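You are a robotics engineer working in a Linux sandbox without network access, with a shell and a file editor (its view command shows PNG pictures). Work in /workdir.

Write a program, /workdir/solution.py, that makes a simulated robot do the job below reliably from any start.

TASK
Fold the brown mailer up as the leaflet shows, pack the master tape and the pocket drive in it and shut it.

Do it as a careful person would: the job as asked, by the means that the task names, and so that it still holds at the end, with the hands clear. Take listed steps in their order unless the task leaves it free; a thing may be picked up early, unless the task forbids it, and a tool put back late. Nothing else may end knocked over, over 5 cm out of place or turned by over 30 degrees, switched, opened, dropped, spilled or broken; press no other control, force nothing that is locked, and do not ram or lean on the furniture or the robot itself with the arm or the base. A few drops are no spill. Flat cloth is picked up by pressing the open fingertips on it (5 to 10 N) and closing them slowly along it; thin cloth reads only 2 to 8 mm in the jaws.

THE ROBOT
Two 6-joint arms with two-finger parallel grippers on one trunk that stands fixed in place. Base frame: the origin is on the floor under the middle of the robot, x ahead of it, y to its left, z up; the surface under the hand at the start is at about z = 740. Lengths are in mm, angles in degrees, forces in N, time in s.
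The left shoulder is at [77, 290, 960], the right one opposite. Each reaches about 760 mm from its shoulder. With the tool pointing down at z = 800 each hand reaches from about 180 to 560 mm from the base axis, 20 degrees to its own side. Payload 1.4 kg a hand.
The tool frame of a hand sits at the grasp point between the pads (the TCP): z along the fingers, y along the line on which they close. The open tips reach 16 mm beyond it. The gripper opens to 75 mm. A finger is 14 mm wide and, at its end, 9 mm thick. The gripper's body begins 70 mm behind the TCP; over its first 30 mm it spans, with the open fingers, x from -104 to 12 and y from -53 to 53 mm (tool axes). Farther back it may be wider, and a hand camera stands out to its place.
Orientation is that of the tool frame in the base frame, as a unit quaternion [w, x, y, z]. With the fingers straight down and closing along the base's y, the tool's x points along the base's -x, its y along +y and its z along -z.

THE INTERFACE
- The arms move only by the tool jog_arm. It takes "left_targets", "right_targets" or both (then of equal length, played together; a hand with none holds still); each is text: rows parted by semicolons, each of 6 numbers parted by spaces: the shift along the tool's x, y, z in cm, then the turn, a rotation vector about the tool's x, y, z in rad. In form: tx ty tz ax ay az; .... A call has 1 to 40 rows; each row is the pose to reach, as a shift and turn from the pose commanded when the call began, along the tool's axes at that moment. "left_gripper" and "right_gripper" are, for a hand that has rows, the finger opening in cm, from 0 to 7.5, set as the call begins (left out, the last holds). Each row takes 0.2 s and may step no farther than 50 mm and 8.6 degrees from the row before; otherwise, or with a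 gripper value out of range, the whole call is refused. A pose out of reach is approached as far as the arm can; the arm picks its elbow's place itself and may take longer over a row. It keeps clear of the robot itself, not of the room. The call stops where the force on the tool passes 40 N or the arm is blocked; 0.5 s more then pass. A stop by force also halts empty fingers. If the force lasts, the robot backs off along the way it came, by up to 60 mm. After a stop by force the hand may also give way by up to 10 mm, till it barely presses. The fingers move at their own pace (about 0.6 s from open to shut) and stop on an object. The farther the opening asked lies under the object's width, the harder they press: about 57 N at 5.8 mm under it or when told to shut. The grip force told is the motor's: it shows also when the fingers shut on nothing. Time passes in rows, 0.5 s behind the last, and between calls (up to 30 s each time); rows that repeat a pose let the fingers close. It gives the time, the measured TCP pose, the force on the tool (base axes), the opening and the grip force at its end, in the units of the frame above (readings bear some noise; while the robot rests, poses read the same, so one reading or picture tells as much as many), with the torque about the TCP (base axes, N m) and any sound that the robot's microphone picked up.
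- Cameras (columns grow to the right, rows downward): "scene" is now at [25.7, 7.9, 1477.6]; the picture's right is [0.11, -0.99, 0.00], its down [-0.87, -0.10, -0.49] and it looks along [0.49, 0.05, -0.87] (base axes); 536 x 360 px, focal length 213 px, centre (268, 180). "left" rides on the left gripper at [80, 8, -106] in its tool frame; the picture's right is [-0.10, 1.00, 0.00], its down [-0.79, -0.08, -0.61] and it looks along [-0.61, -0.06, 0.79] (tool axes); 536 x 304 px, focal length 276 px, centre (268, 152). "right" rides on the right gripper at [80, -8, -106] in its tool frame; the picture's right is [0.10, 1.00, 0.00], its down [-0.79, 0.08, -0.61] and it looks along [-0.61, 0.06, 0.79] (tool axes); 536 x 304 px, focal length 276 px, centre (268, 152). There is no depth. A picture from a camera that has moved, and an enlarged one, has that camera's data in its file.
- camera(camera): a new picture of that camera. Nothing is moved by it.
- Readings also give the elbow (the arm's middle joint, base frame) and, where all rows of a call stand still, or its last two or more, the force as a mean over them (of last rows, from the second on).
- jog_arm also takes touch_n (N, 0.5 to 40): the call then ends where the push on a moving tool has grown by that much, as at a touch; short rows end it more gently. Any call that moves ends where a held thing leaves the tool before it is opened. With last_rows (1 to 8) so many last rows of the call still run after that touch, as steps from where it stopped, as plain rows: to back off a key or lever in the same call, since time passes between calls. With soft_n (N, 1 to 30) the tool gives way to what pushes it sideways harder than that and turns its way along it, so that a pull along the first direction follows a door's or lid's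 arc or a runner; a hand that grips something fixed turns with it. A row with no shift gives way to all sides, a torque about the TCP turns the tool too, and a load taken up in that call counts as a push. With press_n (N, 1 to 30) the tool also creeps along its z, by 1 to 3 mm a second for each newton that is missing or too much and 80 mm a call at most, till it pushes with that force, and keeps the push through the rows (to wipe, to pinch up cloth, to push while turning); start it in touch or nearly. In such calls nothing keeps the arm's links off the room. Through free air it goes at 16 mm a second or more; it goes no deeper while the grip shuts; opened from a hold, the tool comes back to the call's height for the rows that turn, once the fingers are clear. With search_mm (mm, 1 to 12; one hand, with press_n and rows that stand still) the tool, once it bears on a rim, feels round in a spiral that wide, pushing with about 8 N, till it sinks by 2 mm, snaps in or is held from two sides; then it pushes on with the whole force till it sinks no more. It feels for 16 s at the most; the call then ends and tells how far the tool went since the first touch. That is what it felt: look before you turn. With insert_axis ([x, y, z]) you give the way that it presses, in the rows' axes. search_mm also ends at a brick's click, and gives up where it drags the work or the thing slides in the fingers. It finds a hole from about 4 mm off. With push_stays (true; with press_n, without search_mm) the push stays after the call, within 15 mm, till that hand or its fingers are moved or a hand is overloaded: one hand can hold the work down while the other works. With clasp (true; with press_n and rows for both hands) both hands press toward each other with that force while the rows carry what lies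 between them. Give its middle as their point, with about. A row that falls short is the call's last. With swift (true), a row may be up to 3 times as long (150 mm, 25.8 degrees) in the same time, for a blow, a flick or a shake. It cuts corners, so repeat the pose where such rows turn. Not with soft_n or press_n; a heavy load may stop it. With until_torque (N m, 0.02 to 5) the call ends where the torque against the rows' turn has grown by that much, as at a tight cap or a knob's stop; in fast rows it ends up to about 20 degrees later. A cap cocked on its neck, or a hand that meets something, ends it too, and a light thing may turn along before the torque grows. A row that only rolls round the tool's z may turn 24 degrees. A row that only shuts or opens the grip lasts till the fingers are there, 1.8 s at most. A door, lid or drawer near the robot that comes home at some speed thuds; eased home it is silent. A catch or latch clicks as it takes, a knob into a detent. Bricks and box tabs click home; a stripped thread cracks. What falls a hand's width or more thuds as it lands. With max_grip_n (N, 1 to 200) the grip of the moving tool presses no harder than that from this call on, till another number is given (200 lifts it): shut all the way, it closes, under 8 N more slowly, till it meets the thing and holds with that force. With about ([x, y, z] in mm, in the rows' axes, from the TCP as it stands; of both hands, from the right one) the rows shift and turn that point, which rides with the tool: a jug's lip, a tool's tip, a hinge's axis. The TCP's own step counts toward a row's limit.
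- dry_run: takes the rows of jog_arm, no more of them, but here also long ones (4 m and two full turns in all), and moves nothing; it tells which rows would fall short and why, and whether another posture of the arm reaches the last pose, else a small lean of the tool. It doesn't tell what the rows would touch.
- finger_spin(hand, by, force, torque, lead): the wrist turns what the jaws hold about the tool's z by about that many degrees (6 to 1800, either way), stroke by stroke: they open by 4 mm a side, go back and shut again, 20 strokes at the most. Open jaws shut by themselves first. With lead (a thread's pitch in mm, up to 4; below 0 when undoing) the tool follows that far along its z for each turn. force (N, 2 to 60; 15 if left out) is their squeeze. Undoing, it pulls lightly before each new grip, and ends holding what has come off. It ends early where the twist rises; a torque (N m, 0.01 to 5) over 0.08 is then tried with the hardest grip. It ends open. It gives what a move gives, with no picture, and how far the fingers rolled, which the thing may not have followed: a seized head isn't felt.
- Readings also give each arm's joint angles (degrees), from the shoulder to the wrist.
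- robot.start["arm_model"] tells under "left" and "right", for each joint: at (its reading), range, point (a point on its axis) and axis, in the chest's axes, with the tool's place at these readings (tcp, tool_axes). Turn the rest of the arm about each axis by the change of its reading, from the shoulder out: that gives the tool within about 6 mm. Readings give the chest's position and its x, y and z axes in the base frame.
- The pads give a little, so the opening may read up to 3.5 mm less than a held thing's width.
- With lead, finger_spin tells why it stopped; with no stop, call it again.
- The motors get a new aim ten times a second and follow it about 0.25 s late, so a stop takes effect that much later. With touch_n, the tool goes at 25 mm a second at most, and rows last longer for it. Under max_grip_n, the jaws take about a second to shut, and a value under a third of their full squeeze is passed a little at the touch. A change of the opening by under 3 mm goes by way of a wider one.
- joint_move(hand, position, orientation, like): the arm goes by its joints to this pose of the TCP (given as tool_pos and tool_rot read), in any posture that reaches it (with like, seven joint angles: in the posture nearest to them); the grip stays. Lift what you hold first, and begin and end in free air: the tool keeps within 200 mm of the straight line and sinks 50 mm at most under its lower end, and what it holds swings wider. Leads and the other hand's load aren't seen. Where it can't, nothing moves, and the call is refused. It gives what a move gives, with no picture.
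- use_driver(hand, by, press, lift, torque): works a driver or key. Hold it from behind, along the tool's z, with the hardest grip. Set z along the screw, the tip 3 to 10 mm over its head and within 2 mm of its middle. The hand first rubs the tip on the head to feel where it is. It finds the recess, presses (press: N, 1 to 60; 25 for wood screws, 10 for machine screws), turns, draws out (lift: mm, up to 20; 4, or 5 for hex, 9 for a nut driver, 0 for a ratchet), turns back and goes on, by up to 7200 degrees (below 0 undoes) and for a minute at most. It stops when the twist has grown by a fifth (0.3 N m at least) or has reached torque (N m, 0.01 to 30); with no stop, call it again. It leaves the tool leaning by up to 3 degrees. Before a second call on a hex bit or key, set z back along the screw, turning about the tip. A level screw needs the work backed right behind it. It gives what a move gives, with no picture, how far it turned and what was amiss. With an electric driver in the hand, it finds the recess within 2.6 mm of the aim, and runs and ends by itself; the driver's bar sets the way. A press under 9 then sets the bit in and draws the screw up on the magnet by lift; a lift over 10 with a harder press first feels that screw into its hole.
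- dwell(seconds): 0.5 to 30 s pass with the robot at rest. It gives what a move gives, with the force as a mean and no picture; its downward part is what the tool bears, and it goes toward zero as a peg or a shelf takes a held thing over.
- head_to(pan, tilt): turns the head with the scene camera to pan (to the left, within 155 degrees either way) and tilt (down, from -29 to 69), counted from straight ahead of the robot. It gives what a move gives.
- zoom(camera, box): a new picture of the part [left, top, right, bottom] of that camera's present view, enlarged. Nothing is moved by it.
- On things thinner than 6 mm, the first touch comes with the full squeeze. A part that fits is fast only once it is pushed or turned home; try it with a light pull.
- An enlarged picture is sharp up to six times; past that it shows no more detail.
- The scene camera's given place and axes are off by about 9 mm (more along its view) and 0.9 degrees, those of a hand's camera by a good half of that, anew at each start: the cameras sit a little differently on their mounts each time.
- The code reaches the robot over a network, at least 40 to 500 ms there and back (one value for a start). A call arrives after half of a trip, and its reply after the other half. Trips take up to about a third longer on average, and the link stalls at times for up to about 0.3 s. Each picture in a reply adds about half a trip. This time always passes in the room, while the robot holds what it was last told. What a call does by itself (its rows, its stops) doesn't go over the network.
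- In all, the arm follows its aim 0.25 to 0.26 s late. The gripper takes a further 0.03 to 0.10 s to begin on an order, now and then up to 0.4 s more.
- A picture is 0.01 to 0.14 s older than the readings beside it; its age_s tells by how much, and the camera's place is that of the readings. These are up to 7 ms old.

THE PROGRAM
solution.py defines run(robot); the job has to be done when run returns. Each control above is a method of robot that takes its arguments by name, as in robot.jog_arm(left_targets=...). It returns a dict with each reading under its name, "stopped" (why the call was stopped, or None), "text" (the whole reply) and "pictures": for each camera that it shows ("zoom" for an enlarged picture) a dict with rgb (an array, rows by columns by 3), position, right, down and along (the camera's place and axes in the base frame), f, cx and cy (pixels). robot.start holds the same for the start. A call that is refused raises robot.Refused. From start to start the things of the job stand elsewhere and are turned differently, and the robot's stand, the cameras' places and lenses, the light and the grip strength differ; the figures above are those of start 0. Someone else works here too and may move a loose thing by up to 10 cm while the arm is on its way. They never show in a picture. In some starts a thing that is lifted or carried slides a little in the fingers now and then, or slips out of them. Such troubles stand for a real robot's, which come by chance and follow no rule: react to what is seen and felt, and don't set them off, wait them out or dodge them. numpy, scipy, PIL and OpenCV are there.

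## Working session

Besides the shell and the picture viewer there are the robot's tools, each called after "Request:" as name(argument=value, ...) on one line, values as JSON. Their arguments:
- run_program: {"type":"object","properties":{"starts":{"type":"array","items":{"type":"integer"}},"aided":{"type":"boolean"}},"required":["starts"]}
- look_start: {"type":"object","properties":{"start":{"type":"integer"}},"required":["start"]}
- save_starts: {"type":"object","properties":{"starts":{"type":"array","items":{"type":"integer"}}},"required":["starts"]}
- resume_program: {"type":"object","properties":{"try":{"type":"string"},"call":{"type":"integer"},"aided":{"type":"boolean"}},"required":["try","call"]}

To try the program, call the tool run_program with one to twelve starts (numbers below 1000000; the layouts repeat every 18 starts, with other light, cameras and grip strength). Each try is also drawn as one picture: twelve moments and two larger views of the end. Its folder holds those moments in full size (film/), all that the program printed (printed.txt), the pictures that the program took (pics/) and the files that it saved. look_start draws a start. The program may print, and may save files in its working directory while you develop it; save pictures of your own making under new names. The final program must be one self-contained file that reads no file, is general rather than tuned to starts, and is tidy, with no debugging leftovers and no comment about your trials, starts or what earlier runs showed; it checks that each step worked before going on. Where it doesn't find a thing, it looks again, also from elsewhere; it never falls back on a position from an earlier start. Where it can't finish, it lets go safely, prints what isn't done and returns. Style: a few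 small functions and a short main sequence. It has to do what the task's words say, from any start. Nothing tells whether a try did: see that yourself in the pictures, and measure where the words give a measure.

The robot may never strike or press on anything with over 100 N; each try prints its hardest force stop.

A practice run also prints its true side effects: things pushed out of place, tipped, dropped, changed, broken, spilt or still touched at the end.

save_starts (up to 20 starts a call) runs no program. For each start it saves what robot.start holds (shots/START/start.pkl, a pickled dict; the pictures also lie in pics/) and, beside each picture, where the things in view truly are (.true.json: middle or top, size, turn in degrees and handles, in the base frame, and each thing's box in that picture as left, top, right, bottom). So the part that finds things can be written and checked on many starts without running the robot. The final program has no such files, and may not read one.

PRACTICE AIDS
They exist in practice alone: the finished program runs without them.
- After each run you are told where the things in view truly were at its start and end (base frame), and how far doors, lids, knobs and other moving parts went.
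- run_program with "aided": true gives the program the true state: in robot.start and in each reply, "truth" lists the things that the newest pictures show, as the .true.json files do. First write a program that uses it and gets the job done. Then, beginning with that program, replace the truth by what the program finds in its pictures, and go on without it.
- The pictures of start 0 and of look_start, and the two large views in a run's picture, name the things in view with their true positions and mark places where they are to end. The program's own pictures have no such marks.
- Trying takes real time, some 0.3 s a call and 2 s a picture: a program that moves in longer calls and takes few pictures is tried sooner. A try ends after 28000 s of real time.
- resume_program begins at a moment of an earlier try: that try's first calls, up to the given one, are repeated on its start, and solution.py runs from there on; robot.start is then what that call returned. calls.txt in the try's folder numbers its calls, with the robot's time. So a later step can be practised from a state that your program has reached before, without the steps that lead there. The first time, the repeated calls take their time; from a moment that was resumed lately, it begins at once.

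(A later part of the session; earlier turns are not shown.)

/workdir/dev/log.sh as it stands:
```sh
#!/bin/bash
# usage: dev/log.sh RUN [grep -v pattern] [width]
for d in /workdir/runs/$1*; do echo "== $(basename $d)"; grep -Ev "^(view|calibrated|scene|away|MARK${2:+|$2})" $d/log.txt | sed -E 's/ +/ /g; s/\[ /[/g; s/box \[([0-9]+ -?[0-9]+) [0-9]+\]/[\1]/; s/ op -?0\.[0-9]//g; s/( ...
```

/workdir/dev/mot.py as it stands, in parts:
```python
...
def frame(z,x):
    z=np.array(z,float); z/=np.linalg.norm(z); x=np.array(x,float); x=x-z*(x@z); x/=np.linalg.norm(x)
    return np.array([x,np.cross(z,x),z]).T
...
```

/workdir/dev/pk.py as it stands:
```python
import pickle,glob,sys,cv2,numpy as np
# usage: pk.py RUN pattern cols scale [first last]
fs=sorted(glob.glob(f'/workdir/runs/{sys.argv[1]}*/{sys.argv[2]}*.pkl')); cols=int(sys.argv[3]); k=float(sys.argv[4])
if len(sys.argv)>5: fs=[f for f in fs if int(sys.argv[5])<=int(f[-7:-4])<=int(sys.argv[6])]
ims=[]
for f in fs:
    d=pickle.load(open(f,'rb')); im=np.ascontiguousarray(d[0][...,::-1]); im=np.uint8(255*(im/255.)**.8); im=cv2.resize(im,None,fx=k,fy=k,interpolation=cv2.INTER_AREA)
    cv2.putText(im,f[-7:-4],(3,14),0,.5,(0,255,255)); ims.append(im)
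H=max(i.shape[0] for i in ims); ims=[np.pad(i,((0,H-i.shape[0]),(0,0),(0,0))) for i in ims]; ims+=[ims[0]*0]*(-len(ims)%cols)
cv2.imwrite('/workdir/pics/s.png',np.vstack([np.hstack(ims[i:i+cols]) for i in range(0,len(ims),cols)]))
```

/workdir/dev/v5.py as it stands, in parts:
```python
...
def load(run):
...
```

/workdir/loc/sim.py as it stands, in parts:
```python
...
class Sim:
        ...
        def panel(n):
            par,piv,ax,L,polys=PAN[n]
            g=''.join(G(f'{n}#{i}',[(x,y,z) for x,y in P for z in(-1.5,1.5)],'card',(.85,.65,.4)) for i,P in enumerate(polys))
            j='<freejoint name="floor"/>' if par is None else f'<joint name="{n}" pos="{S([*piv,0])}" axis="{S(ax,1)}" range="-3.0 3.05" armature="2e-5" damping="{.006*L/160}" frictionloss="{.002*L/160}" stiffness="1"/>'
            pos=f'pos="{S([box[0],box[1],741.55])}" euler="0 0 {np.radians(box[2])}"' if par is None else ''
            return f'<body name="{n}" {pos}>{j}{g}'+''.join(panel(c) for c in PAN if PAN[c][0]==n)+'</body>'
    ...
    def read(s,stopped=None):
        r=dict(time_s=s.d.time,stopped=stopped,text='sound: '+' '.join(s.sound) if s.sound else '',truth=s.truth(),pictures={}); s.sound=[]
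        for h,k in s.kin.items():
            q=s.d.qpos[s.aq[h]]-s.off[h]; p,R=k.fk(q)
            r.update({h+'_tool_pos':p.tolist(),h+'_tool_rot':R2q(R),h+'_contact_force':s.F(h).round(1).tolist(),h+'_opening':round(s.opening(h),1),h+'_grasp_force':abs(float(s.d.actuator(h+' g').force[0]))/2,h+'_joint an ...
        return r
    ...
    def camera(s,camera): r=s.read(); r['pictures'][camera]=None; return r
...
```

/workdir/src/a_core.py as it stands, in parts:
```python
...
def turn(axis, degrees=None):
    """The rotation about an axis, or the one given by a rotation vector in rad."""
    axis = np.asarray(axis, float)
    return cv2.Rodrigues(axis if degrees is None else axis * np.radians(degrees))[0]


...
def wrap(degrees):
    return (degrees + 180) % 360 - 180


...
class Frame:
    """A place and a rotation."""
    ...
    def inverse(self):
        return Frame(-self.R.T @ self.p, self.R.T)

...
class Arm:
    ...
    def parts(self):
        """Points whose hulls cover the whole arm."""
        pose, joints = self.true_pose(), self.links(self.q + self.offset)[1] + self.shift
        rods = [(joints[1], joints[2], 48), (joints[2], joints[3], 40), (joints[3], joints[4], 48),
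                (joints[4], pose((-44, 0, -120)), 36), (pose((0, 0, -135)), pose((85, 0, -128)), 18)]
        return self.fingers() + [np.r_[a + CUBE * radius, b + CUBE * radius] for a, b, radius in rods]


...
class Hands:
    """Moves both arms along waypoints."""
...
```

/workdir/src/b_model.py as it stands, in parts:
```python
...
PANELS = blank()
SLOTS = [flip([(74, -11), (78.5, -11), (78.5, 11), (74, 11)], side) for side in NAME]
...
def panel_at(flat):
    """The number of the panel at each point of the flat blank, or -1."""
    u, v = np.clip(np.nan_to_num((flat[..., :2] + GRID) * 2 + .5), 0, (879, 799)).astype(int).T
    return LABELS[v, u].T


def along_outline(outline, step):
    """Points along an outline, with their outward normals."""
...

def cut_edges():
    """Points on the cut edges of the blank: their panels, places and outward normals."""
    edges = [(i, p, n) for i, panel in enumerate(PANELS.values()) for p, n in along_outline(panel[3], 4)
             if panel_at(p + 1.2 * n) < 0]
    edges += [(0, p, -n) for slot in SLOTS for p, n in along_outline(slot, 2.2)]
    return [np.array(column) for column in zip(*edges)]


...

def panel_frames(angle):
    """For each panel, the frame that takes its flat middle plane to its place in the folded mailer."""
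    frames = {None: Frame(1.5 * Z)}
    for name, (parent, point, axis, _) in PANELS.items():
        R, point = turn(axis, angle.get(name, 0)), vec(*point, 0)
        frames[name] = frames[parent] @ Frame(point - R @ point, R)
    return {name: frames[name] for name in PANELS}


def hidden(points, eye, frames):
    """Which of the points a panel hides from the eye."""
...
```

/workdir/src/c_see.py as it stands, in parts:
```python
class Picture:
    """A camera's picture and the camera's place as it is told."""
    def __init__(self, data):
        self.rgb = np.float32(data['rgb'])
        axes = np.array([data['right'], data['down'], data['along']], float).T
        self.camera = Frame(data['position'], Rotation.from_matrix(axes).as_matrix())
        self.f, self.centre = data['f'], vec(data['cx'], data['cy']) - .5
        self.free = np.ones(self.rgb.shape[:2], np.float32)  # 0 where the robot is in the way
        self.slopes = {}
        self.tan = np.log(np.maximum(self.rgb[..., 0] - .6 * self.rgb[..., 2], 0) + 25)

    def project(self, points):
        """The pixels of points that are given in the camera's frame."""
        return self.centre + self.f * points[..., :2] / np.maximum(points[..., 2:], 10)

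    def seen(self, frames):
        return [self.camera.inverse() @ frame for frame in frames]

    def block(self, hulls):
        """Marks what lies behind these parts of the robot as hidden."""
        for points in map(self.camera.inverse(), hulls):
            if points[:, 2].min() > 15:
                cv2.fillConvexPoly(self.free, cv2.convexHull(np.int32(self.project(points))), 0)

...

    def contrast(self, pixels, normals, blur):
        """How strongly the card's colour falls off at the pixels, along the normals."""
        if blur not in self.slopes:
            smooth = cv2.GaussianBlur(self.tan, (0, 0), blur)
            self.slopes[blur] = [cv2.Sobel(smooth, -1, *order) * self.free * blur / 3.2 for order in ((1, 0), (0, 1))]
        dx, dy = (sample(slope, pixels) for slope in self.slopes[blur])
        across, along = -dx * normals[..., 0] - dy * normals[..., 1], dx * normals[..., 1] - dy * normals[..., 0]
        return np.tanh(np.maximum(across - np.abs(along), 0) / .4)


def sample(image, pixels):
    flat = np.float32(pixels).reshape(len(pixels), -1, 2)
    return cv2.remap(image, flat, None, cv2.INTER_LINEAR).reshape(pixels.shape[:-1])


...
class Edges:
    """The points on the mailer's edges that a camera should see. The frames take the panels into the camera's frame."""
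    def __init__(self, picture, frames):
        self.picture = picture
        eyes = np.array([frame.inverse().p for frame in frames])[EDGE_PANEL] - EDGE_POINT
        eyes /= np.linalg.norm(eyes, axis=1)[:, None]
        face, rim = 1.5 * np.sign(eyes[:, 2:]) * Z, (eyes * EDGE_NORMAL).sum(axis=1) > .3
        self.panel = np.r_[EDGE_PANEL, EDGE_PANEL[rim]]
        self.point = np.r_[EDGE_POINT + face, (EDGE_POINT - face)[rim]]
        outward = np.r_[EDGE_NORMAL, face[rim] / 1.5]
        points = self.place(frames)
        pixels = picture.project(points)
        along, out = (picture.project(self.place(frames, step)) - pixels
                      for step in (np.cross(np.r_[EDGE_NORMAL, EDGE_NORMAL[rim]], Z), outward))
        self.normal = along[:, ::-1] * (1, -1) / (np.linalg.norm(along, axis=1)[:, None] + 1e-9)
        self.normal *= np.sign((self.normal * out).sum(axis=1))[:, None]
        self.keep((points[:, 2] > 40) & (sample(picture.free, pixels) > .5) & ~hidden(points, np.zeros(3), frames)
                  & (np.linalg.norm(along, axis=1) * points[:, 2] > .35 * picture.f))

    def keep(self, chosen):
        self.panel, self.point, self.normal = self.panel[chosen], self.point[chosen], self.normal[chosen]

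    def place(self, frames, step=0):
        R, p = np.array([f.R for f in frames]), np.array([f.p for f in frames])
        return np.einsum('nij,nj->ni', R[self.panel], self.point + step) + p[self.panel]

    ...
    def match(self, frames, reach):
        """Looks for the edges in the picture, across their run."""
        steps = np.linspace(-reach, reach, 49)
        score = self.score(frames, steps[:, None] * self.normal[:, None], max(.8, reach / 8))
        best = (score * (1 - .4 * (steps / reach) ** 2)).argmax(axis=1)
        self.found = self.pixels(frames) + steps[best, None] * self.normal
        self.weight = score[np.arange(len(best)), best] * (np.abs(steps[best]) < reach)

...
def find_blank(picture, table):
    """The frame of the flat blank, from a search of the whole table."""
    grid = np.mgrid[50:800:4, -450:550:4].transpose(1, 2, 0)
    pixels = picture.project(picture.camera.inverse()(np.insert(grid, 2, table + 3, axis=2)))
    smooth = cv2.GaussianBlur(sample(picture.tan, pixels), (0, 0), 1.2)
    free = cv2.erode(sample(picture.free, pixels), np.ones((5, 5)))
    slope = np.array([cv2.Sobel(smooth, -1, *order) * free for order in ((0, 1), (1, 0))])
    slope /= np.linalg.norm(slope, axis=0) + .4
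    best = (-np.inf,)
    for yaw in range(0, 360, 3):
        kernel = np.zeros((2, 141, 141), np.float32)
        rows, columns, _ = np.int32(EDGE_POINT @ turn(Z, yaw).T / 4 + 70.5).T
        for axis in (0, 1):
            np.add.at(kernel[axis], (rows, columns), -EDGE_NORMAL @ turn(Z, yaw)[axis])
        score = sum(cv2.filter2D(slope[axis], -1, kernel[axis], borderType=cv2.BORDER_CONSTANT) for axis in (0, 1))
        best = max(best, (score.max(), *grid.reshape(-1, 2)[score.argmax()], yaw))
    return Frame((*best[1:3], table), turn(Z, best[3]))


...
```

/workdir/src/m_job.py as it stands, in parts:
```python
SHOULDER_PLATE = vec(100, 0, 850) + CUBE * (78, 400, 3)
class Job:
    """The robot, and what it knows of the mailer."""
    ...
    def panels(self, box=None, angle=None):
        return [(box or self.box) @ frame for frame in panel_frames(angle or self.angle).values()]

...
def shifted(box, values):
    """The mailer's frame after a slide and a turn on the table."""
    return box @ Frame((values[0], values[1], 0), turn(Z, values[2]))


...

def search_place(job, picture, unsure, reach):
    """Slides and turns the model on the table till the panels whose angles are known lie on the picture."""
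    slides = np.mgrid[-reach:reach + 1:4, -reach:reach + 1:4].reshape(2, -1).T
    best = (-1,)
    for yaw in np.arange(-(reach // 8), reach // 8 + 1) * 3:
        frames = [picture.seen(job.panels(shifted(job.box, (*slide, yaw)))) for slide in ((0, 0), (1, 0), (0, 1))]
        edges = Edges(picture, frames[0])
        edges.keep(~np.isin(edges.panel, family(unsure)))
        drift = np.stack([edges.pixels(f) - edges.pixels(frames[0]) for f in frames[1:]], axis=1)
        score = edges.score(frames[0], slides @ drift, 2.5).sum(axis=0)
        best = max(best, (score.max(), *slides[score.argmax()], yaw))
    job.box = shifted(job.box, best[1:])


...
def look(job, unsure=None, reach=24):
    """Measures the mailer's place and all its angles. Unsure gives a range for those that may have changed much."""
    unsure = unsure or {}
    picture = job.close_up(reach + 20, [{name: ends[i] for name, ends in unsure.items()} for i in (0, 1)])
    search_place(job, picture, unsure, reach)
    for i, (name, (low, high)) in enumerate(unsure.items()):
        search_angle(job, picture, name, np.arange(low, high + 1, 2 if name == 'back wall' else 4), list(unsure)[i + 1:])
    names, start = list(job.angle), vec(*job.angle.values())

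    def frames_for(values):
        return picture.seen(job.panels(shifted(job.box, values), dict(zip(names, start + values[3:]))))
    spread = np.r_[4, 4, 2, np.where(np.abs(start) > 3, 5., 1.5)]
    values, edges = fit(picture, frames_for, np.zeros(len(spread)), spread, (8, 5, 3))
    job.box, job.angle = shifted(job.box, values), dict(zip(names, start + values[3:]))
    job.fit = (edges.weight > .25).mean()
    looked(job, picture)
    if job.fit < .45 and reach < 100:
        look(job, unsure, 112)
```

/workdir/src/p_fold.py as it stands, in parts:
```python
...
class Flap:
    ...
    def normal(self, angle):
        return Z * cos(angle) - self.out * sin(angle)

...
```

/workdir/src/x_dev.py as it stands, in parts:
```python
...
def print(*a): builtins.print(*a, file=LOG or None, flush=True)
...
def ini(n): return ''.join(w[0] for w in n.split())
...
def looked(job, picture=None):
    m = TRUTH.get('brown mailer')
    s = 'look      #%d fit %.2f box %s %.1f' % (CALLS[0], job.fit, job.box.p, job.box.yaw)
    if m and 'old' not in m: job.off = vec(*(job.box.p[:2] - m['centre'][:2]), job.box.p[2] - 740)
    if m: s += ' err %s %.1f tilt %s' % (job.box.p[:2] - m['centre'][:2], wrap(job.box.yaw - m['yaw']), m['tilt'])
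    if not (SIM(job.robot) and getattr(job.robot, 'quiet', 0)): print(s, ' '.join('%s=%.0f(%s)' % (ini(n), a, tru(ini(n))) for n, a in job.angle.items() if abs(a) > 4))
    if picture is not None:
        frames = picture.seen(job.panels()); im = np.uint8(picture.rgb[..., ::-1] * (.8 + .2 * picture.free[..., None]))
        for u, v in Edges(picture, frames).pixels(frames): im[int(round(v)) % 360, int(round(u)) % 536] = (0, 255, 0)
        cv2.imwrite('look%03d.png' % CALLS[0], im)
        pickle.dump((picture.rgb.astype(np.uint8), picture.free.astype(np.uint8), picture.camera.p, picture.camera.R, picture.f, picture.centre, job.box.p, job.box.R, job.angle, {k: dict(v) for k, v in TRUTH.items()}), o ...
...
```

View /workdir/pics/s.png

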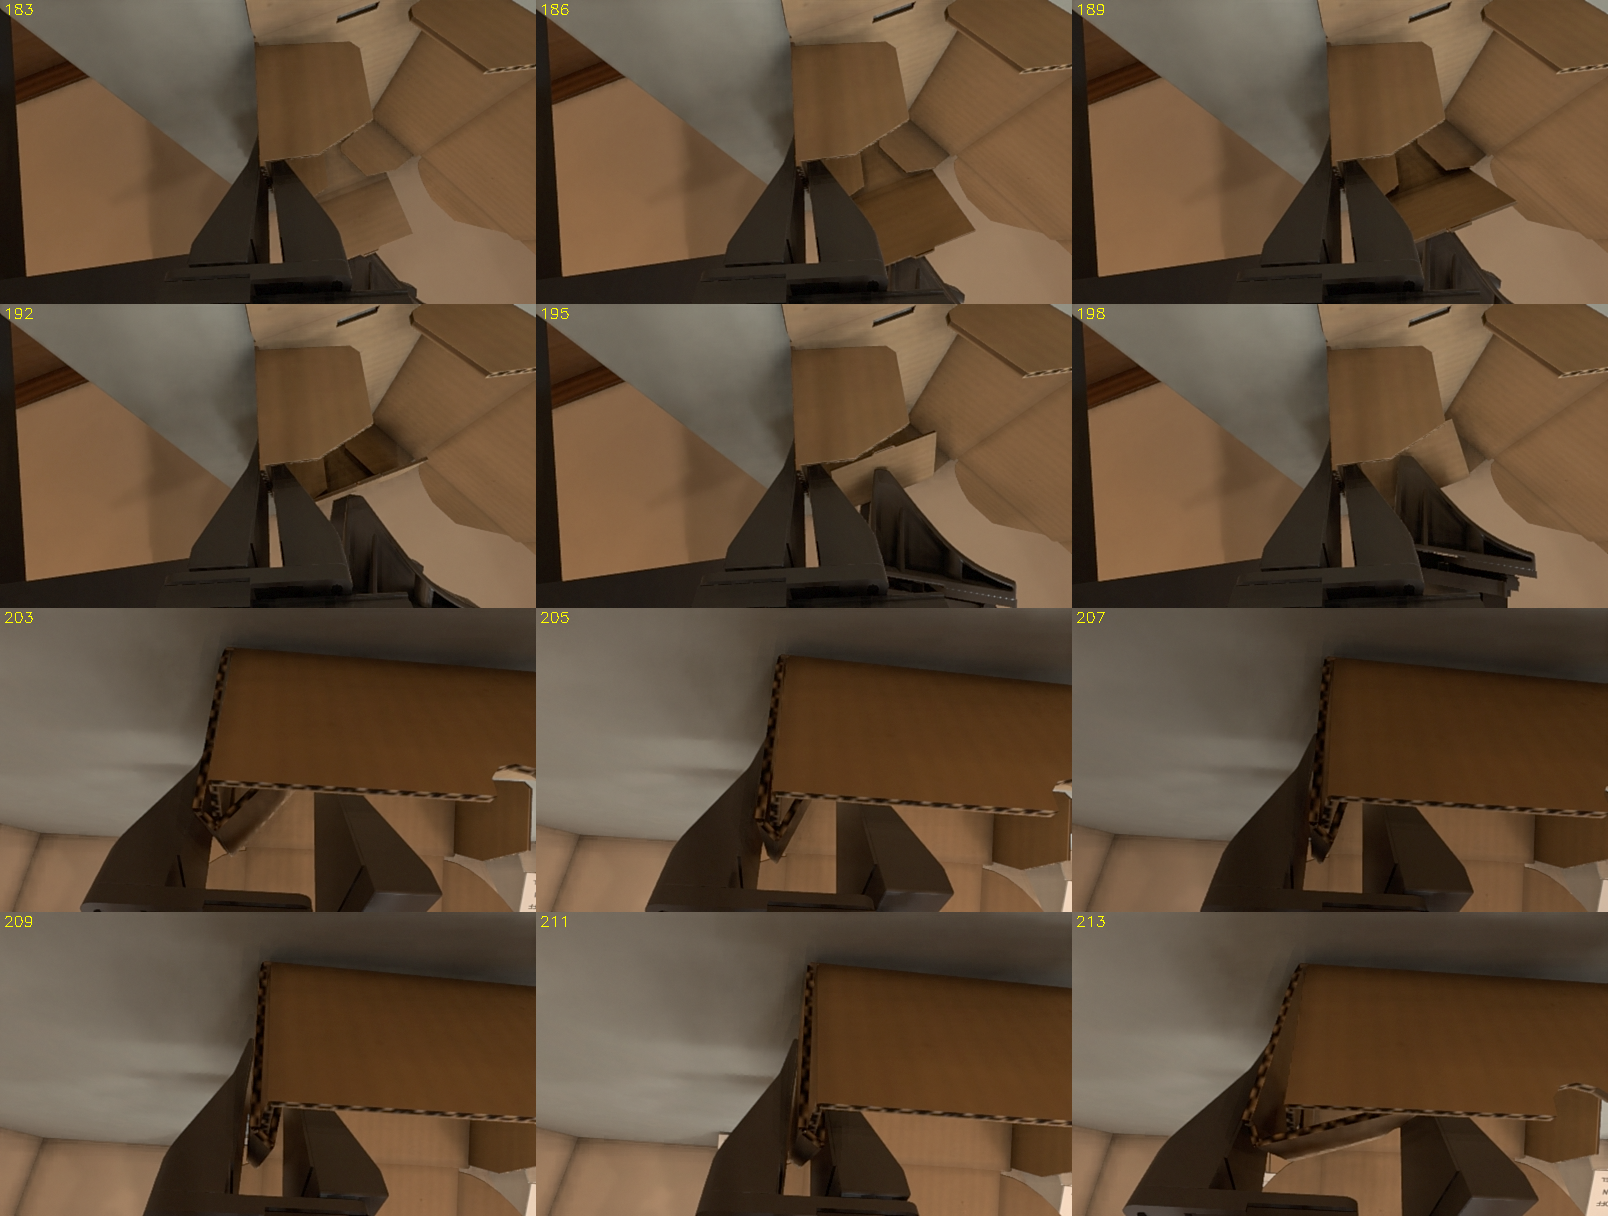

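```bash
cd /workdir
dev/log.sh 040_start10 '' 170 | grep -E "^(over|rest|lift|touch)" | head -14; python3 - <<'EOF'
import cv2,numpy as np
fs=['runs/040_start10/look078.png','runs/040_start10/look097.png','runs/040_start10/look115.png','runs/040_start12/look121.png','runs/040_start12/look148.png','runs/040_start12/look176.png']
ims=[cv2.imread(f) for f in fs]
cv2.imwrite('pics/s.png',np.vstack([np.hstack(ims[i:i+3]) for i in (0,3)]))
EOF
```

```text
touch #63 t=140 [365 16] -49/0 fw=-0 R [28 -121 -1] F [-0 7 -3] L [2 23 1] F [0 -3 -17 ]
lift #64 t=143 [366 16] -49/0 fw=46 R [30 -101 41] F [0 7 -1] L [2 24 1] F [0 -3 -17]
over #74 t=176 [366 16] -49/0 fw=139 l=0 llw=0 R [27 -18 34] F [-0 4 -6] L [-7 63 1] F [0 -2 -13]
rest #75 t=179 [366 16] -49/0 fw=82 l=0 llw=0 R [24 -88 79] F [0 -0 0] L [-7 63 1] F [0 -2 -13]
touch #85 t=201 [366 16] -49/0 bw=0 L [-89 204 -2] F [1 -6 -3] R [-16 5 4] F [0 3 -17]
lift #86 t=204 [366 16] -49/0 bw=4 L [-84 120 109] F [0 -0 0] R [-16 5 4] F [0 3 -17]
touch #100 t=232 [366 16] -49/0 bw=4 L [-88 205 -2] F [1 -6 -3] R [-16 6 4] F [-0 3 -17]
lift #101 t=236 [366 16] -49/0 bw=42 L [-87 147 113] F [1 -5 -1 ] R [-16 6 4] F [-0 3 -17]
over #111 t=266 [366 15] -49/0 bw=11? l=8 llw=33 L [-95 -52 71] F [0 -0 -1] R [139 2 2] F [0 0 -17] LIMIT {'right': (6, [21.0, 69.0, 31.0, 88.0, 67.0, -22])}
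rest #112 t=268 [366 15] -49/0 bw=77 l=1 llw=24 L [-94 128 153] F [-0 -0 0] R [140 2 2] F [0 0 -17]
over #128 t=319 [366 15] -49/0 bw=64? l=6 llw=32 L [-95 -50 72] F [1 -0 -2] R [140 2 2 ] F [0 0 -17] LIMIT {'right': (13, [21.0, 70.0, 29.0, 88.0, 67.0, -22])}
rest #129 t=321 [366 15] -49/0 bw=78 l=1 llw=24 L [-93 127 153] F [-0 -0 1] R [140 2 2 ] F [0 0 -17]
over #145 t=370 [365 15] -49/0 bw=64? l=6 llw=32 L [-95 -51 71] F [-0 -0 -0] R [140 2 1] F [0 0 -17] LIMIT {'right': (15, [21.0, 70.0, 28.0, 88.0, 67.0, -22])}
rest #146 t=372 [365 15] -49/0 bw=79 l=1 llw=24 L [-93 127 153] F [-0 -0 1] R [140 2 1] F [0 0 -17]
```

View /workdir/pics/s.png

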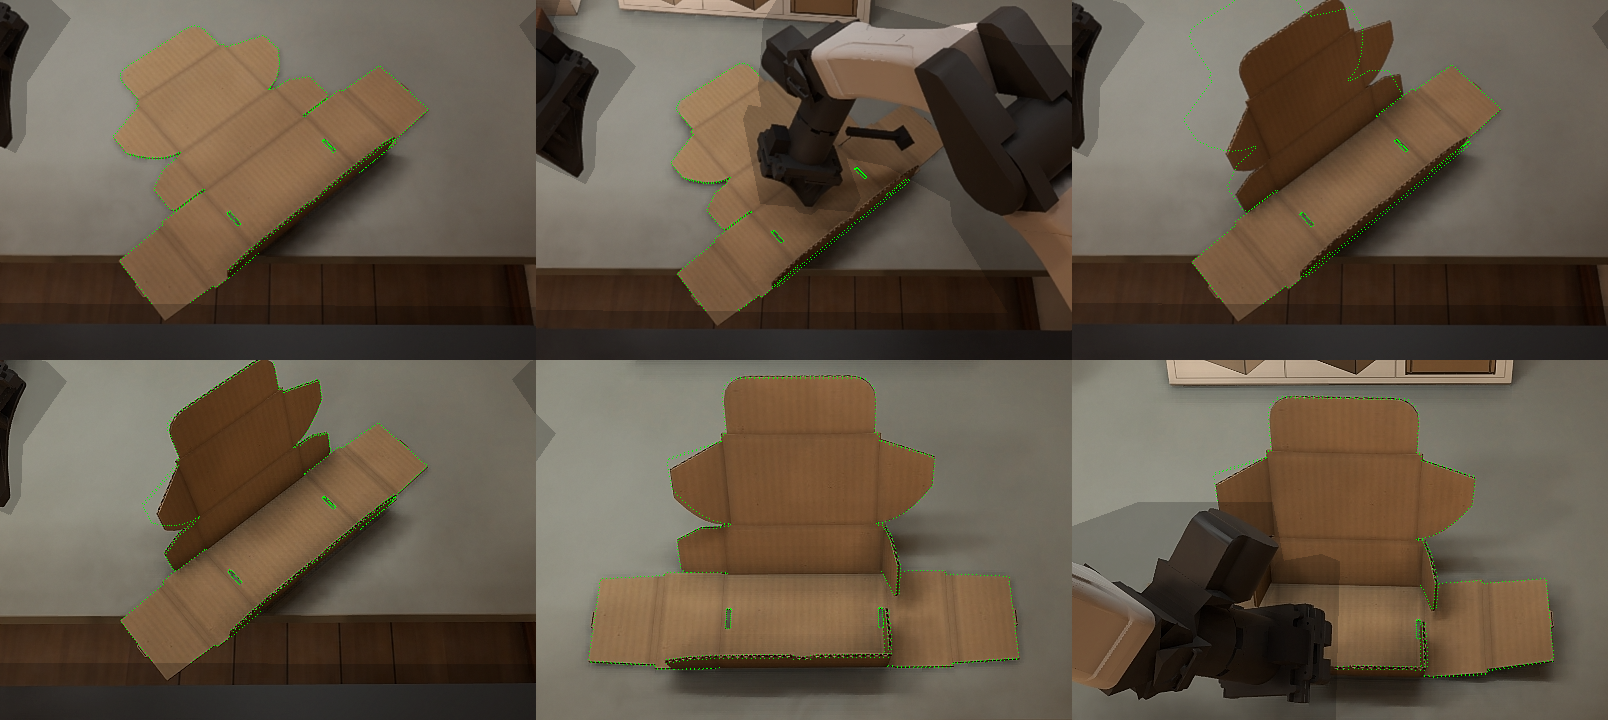

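```bash
cd /workdir; ls runs/*/look*.pkl | cut -d/ -f2 | uniq -c; python3 - <<'EOF'
import pickle,numpy as np,cv2
d=pickle.load(open('runs/040_start10/look115.pkl','rb')); e=pickle.load(open('runs/040_start12/look165.pkl','rb')); f=pickle.load(open('runs/040_start10/look097.pkl','rb'))
print({k:(v.get('now'),'old' in v) for k,v in e[9].items()})
rows=[]
for x,(u,v) in((d,(140,150)),(e,(100,160)),(f,(200,150))):
    im=np.float32(x[0]); L=np.log(im.mean(2)+8); C=np.log((im[...,0]+8)/(im[...,2]+8))
    o=[im[...,::-1]*1.3,np.dstack([(L-2.5)*90]*3),np.dstack([C*220]*3)]
    rows.append(np.hstack([cv2.resize(np.uint8(np.clip(a,0,255))[v:v+170,u:u+290],None,fx=2,fy=2,interpolation=cv2.INTER_CUBIC) for a in o]))
cv2.imwrite('pics/s.png',np.vstack(rows))
EOF
```

```text
      2 022_start12
      2 022_start17
      2 022_start3
      4 023_start12
      3 024_start12
      1 026_start12
     14 032_start12
     23 034_start12
     23 034_start30
     23 034_start48
      2 035_start12
     14 036_start12
      3 037_start12
      5 038_start12
     28 040_start10
     18 040_start12
      2 040_start9
{'brown mailer': (None, False), 'master tape': (None, False), 'inside': (None, False), 'pocket drive': (None, True), 'left outer wall': (0.7, False), 'left front ear': (95.0, False), 'left wall top': (0.3, False), 'left inner wall': (0.1, False), 'front wall': (74.0, True), 'left back ear': (78.4, False), 'back wall': (69.4, True), 'right inner wall': (-0.0, False), 'right front ear': (92.1, False), 'right wall top': (0.3, False), 'right outer wall': (0.6, False), 'left lid wing': (24.7, False), 'green synth lead': (None, False), 'green plug': (None, False), 'right back ear': (76.3, True), 'lid': (0.6, True), 'right lid wing': (0.0, False), 'red synth lead': (None, True), 'tuck flap':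 (-0.7, True)}
```

View /workdir/pics/s.png

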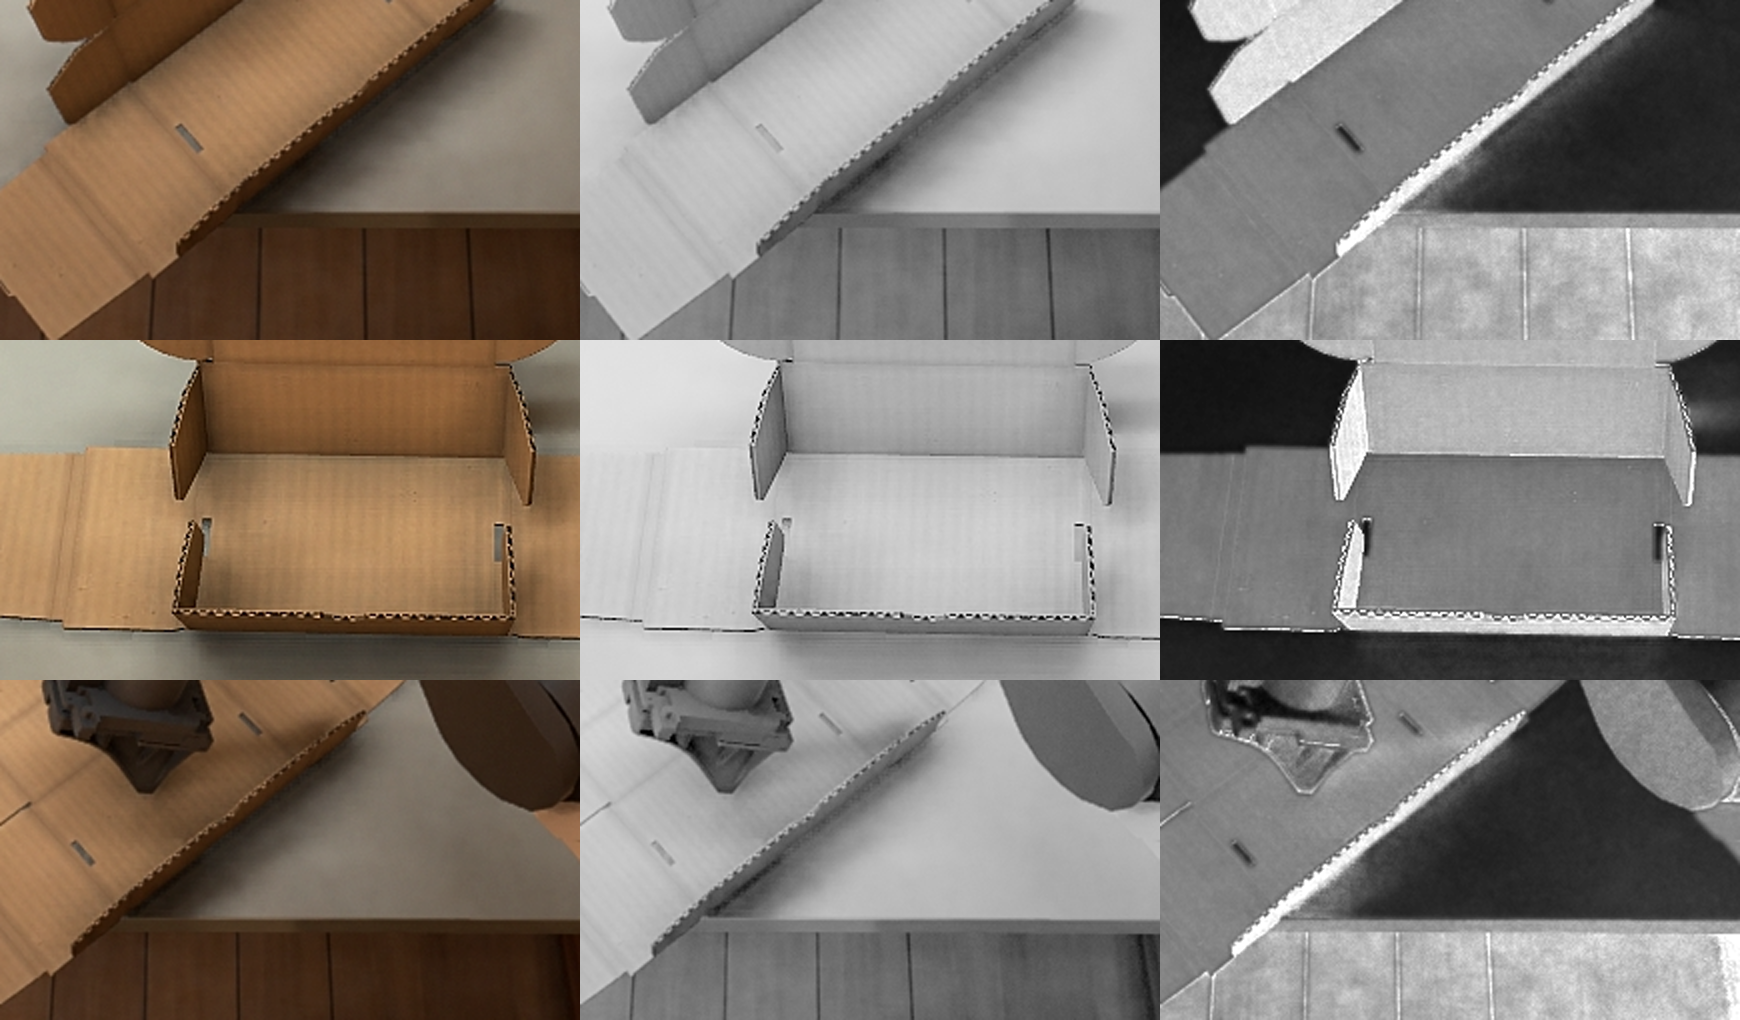

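```bash
cd /workdir; cp -r src dev/src_v1; python3 - <<'EOF'
p='/workdir/src/b_model.py'; s=open(p).read()
a=s.index("def cut_edges():"); b=s.index("def panel_frames")
s=s[:a]+'''def panel_edges():
    """Points round the panels: their panels, places, outward normals and the panels beyond them (-1 at a cut edge)."""
    edges = [(i, p, n, panel_at(p + 1.2 * n)) for i, panel in enumerate(PANELS.values()) for p, n in along_outline(panel[3], 4)]
    edges += [(0, p, -n, -1) for slot in SLOTS for p, n in along_outline(slot, 2.2)]
    return [np.array(column) for column in zip(*edges)]


EDGE_PANEL, EDGE_POINT, EDGE_NORMAL, EDGE_BEYOND = panel_edges()
CUT = EDGE_BEYOND < 0


'''+s[b:]
open(p,'w').write(s)
p='/workdir/src/c_see.py'; s=open(p).read()
s=s.replace("""        self.tan = np.log(np.maximum(self.rgb[..., 0] - .6 * self.rgb[..., 2], 0) + 25)
""","""        self.brown = np.log((self.rgb[..., 0] + 10) / (self.rgb[..., 2] + 10))  # low on the table, highest on upright card
        self.light = np.log(self.rgb.mean(axis=2) + 10)
""")
a=s.index("    def contrast("); b=s.index("def sample(")
s=s[:a]+'''    def contrast(self, pixels, normals, blur):
        """How strongly the card's brown, or else its brightness, falls off at the pixels, along the normals."""
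        if blur not in self.slopes:
            smooth = cv2.GaussianBlur(np.dstack([self.brown, KL * self.light]), (0, 0), blur)
            self.slopes[blur] = [cv2.Sobel(smooth, -1, *order) * self.free[..., None] * blur / 3.2 for order in ((1, 0), (0, 1))]
        dx, dy = (sample(slope, pixels) for slope in self.slopes[blur])
        across, along = -dx * normals[..., :1] - dy * normals[..., 1:], dx * normals[..., 1:] - dy * normals[..., :1]
        return np.tanh(np.maximum(across - KA * np.abs(along), 0).max(axis=-1) / KS)


KL, KA, KS = .3, .7, .25


'''+s[b:]
s=s.replace("cv2.INTER_LINEAR).reshape(pixels.shape[:-1])","cv2.INTER_LINEAR).reshape(pixels.shape[:-1] + image.shape[2:])")
a=s.index("        eyes = np.array([frame.inverse().p"); b=s.index("    def keep(")
s=s[:a]+'''        eyes = np.array([frame.inverse().p for frame in frames])[EDGE_PANEL] - EDGE_POINT
        face, rim = 1.5 * np.sign(eyes[:, 2:]) * Z, CUT & ((eyes * EDGE_NORMAL).sum(axis=1) > 0)
        self.panel, self.point = EDGE_PANEL, EDGE_POINT + np.where(rim[:, None], -face, face)
        points = self.place(frames)
        pixels = picture.project(points)
        along, out = (picture.project(self.place(frames, step)) - pixels for step in (np.cross(EDGE_NORMAL, Z), EDGE_NORMAL))
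        self.normal = along[:, ::-1] * (1, -1) / (np.linalg.norm(along, axis=1)[:, None] + 1e-9)
        self.normal *= np.sign((self.normal * out).sum(axis=1))[:, None]
        axes = np.array([picture.camera.R @ frame.R[:, 2] for frame in frames])
        own, other = axes[EDGE_PANEL], axes[EDGE_BEYOND]
        outline = (other * (points @ picture.camera.R.T)).sum(axis=1) * face[:, 2] > 0
        crease = ((own * other).sum(axis=1) < .8) & (outline | (np.abs(own[:, 2]) < np.abs(other[:, 2]) - .3))
        self.keep((CUT | crease) & (points[:, 2] > 40) & (sample(picture.free, pixels) > .5) & ~hidden(points, np.zeros(3), frames)
                  & (np.linalg.norm(along, axis=1) * points[:, 2] > .35 * picture.f))

'''+s[b:]
s=s.replace("sample(picture.tan, pixels)","sample(picture.brown, pixels)").replace("np.int32(EDGE_POINT @ turn","np.int32(EDGE_POINT[CUT] @ turn").replace("-EDGE_NORMAL @ turn(Z, yaw)[axis]","-EDGE_NORMAL[CUT] @ turn(Z, yaw)[axis]")
open(p,'w').write(s)
p='/workdir/src/m_job.py'; s=open(p).read()
s=s.replace("""    search_place(job, picture, unsure, reach)
    for i,""","""    measure(job, picture, unsure, reach)
    looked(job, picture)
    if job.fit < .45 and reach < 100:
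        look(job, unsure, 112)


def measure(job, picture, unsure, reach):
    search_place(job, picture, unsure, reach)
    for i,""")
s=s.replace("""    job.fit = (edges.weight > .25).mean()
    looked(job, picture)
    if job.fit < .45 and reach < 100:
        look(job, unsure, 112)""","""    job.fit = (edges.weight > .25).mean()""")
open(p,'w').write(s)
EOF
cat > dev/vh.py <<'EOF'
import glob,pickle,sys,os,time
SRC=os.environ.get('SRC','/workdir/src')
for f in ['a_core','b_model','c_see','m_job','x_dev']: exec(compile(open(f'{SRC}/{f}.py').read(),f,'exec'))
for f in sorted(glob.glob(SRC+'/[op]_*.py')): exec(compile(open(f).read(),f,'exec'))
def load(f):
    rgb,free,p,R,fo,c,bp,bR,ang,T=pickle.load(open(f,'rb'))
    P=Picture(dict(rgb=rgb,right=R[:,0],down=R[:,1],along=R[:,2],position=p,f=fo,cx=c[0]+.5,cy=c[1]+.5)); P.free=np.float32(free)
    job=Job.__new__(Job); job.box=Frame(bp,bR); job.angle=dict(ang); job.items={}
    return P,job,T
def overlay(P,job,k=1):
    frames=P.seen(job.panels()); im=cv2.resize(np.uint8(np.clip(P.rgb[...,::-1]*1.2,0,255)),None,fx=k,fy=k,interpolation=cv2.INTER_CUBIC); e=Edges(P,frames); e.match(frames,3)
    for (u,v),w in zip((e.pixels(frames)+.5)*k-.5,e.weight):
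        if 0<=u<im.shape[1]-1 and 0<=v<im.shape[0]-1: im[int(round(v)),int(round(u))]=(0,255,0) if w>.25 else (255,0,255)
    return im
def sheet(ims,cols):
    ims=ims+[ims[0]*0]*(-len(ims)%cols); cv2.imwrite('/workdir/pics/s.png',np.vstack([np.hstack(ims[i:i+cols]) for i in range(0,len(ims),cols)]))
EOF
cat > dev/v7.py <<'EOF'
exec(open('/workdir/dev/vh.py').read())
exec(os.environ.get('E',''))
rng=np.random.default_rng(0); E={}; ims=[]; B=[]; t0=time.time(); n=0
for run in sys.argv[1:]:
  for d in sorted(glob.glob(f'/workdir/runs/{run}*')):
    prev={}
    for f in sorted(glob.glob(d+'/look*.pkl'))[::int(os.environ.get('STEP',1))]:
        P,job,T=load(f)
        if 'lid' not in T and 'front wall' not in T or T['brown mailer']['tilt']>1: continue
        true={k:T[k]['now'] if k in T else 0 for k in job.angle}; box=job.box
        unsure={k:(0,110) for k in true if abs(true[k]-prev.get(k,0))>10}; 
        job.angle={k:prev.get(k,0) if k in unsure else true[k]+rng.normal()*(4 if true[k]>8 else 0) for k in true}; prev=true
        job.box=shifted(box,rng.normal(size=3)*(6,6,2)); measure(job,P,unsure,24); n+=1
        B.append([*(job.box.p[:2]-box.p[:2]),wrap(job.box.yaw-box.yaw),job.fit]); bad=''
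        for k in true:
            if k in T and 'old' not in T[k] and true[k]>5:
                E.setdefault(ini(k).replace('l','x',1) if k[:4]=='left' else ini(k).replace('r','x',1) if k[:5]=='right' else ini(k),[]).append(job.angle[k]-true[k])
                if abs(job.angle[k]-true[k])>5: bad+=' %s=%.0f(%.0f)'%(ini(k),job.angle[k],true[k])
        if bad or job.fit<.5: print(f[14:],'fit %.2f'%job.fit,bad); ims.append(overlay(P,job))
for k,v in E.items(): print(k,len(v),'median %.1f'%np.median(v),'rms %.1f'%np.sqrt(np.mean(np.square(v))),'max %.0f'%np.abs(v).max())
B=np.array(B); print('box mean',B.mean(0).round(2).tolist(),'sd',B.std(0).round(2).tolist(),'min fit %.2f'%B[:,3].min(),'%.1f s each'%((time.time()-t0)/n))
if ims: sheet(ims[:6],3)
EOF
python3 dev/v7.py 036 040 032
```

```text
fw 41 median -1.9 rms 2.2 max 3
bw 27 median 0.7 rms 0.7 max 1
xlw 30 median 0.6 rms 1.1 max 2
xfe 8 median 0.6 rms 1.6 max 4
xbe 3 median 0.8 rms 0.7 max 1
xow 1 median -1.2 rms 1.2 max 1
box mean [0.15, -0.16, 0.03, 0.98] sd [0.47, 0.39, 0.1, 0.01] min fit 0.92 1.5 s each
```

```bash
cd /workdir; sed -i 's/slope \/= np.linalg.norm(slope, axis=0) + .4/slope \/= np.linalg.norm(slope, axis=0) + .2/' src/c_see.py; cat > dev/v8.py <<'EOF'
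exec(open('/workdir/dev/vh.py').read())
import json
class R: pass
def shotjob(s):
    r=R(); r.start=pickle.load(open(f'/workdir/shots/{s}/start.pkl','rb')); Hands.__init__=_hinit; job=Job(r)
    P=Picture(r.start['pictures']['scene']); P.block([SHOULDER_PLATE,*job.hands.arm[1].parts(),*job.hands.arm[-1].parts()])
    T=json.load(open(f'/workdir/shots/{s}/pics/000_scene.true.json')); T={t['name']:t for t in (T if isinstance(T,list) else T['things'])}
    return P,job,T
if __name__=='__main__':
  for s in range(18):
    P,job,T=shotjob(s); b=find_blank(P,740); m=T['brown mailer']; print(s,b.p[:2]-m['centre'][:2],round(wrap(b.yaw-m['yaw'])),end=' | ')
EOF
python3 dev/v8.py; ls runs/040*/{scene,item}*.pkl; python3 dev/pk.py 040 scene 3 1; cp pics/s.png pics/a.png; python3 dev/pk.py 040 item 6 .5; python3 -c "
import cv2,numpy as np
cv2.imwrite('pics/s.png',np.vstack([cv2.imread('pics/a.png'),cv2.imread('pics/s.png')]))"
```

```text
runs/040_start10/item034.pkl
runs/040_start10/item041.pkl
runs/040_start10/item043.pkl
runs/040_start10/item050.pkl
runs/040_start10/scene032.pkl
runs/040_start12/item034.pkl
runs/040_start12/item041.pkl
runs/040_start12/item043.pkl
runs/040_start12/item050.pkl
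runs/040_start12/scene032.pkl
runs/040_start9/item034.pkl
runs/040_start9/item041.pkl
runs/040_start9/item043.pkl
runs/040_start9/item050.pkl
runs/040_start9/scene032.pklTraceback (most recent call last):
  File "/workdir/dev/v8.py", line 11, in <module>
    P,job,T=shotjob(s); b=find_blank(P,740); m=T['brown mailer']; print(s,b.p[:2]-m['centre'][:2],round(wrap(b.yaw-m['yaw'])),end=' | ')
                                                                  ~~~~~^^^^^^^^^^^^^^^^^^^^^^^^^^^^^^^^^^^^^^^^^^^^^^^^^^^^^^^^^^^^^^^^^
TypeError: print() got an unexpected keyword argument 'end'
```

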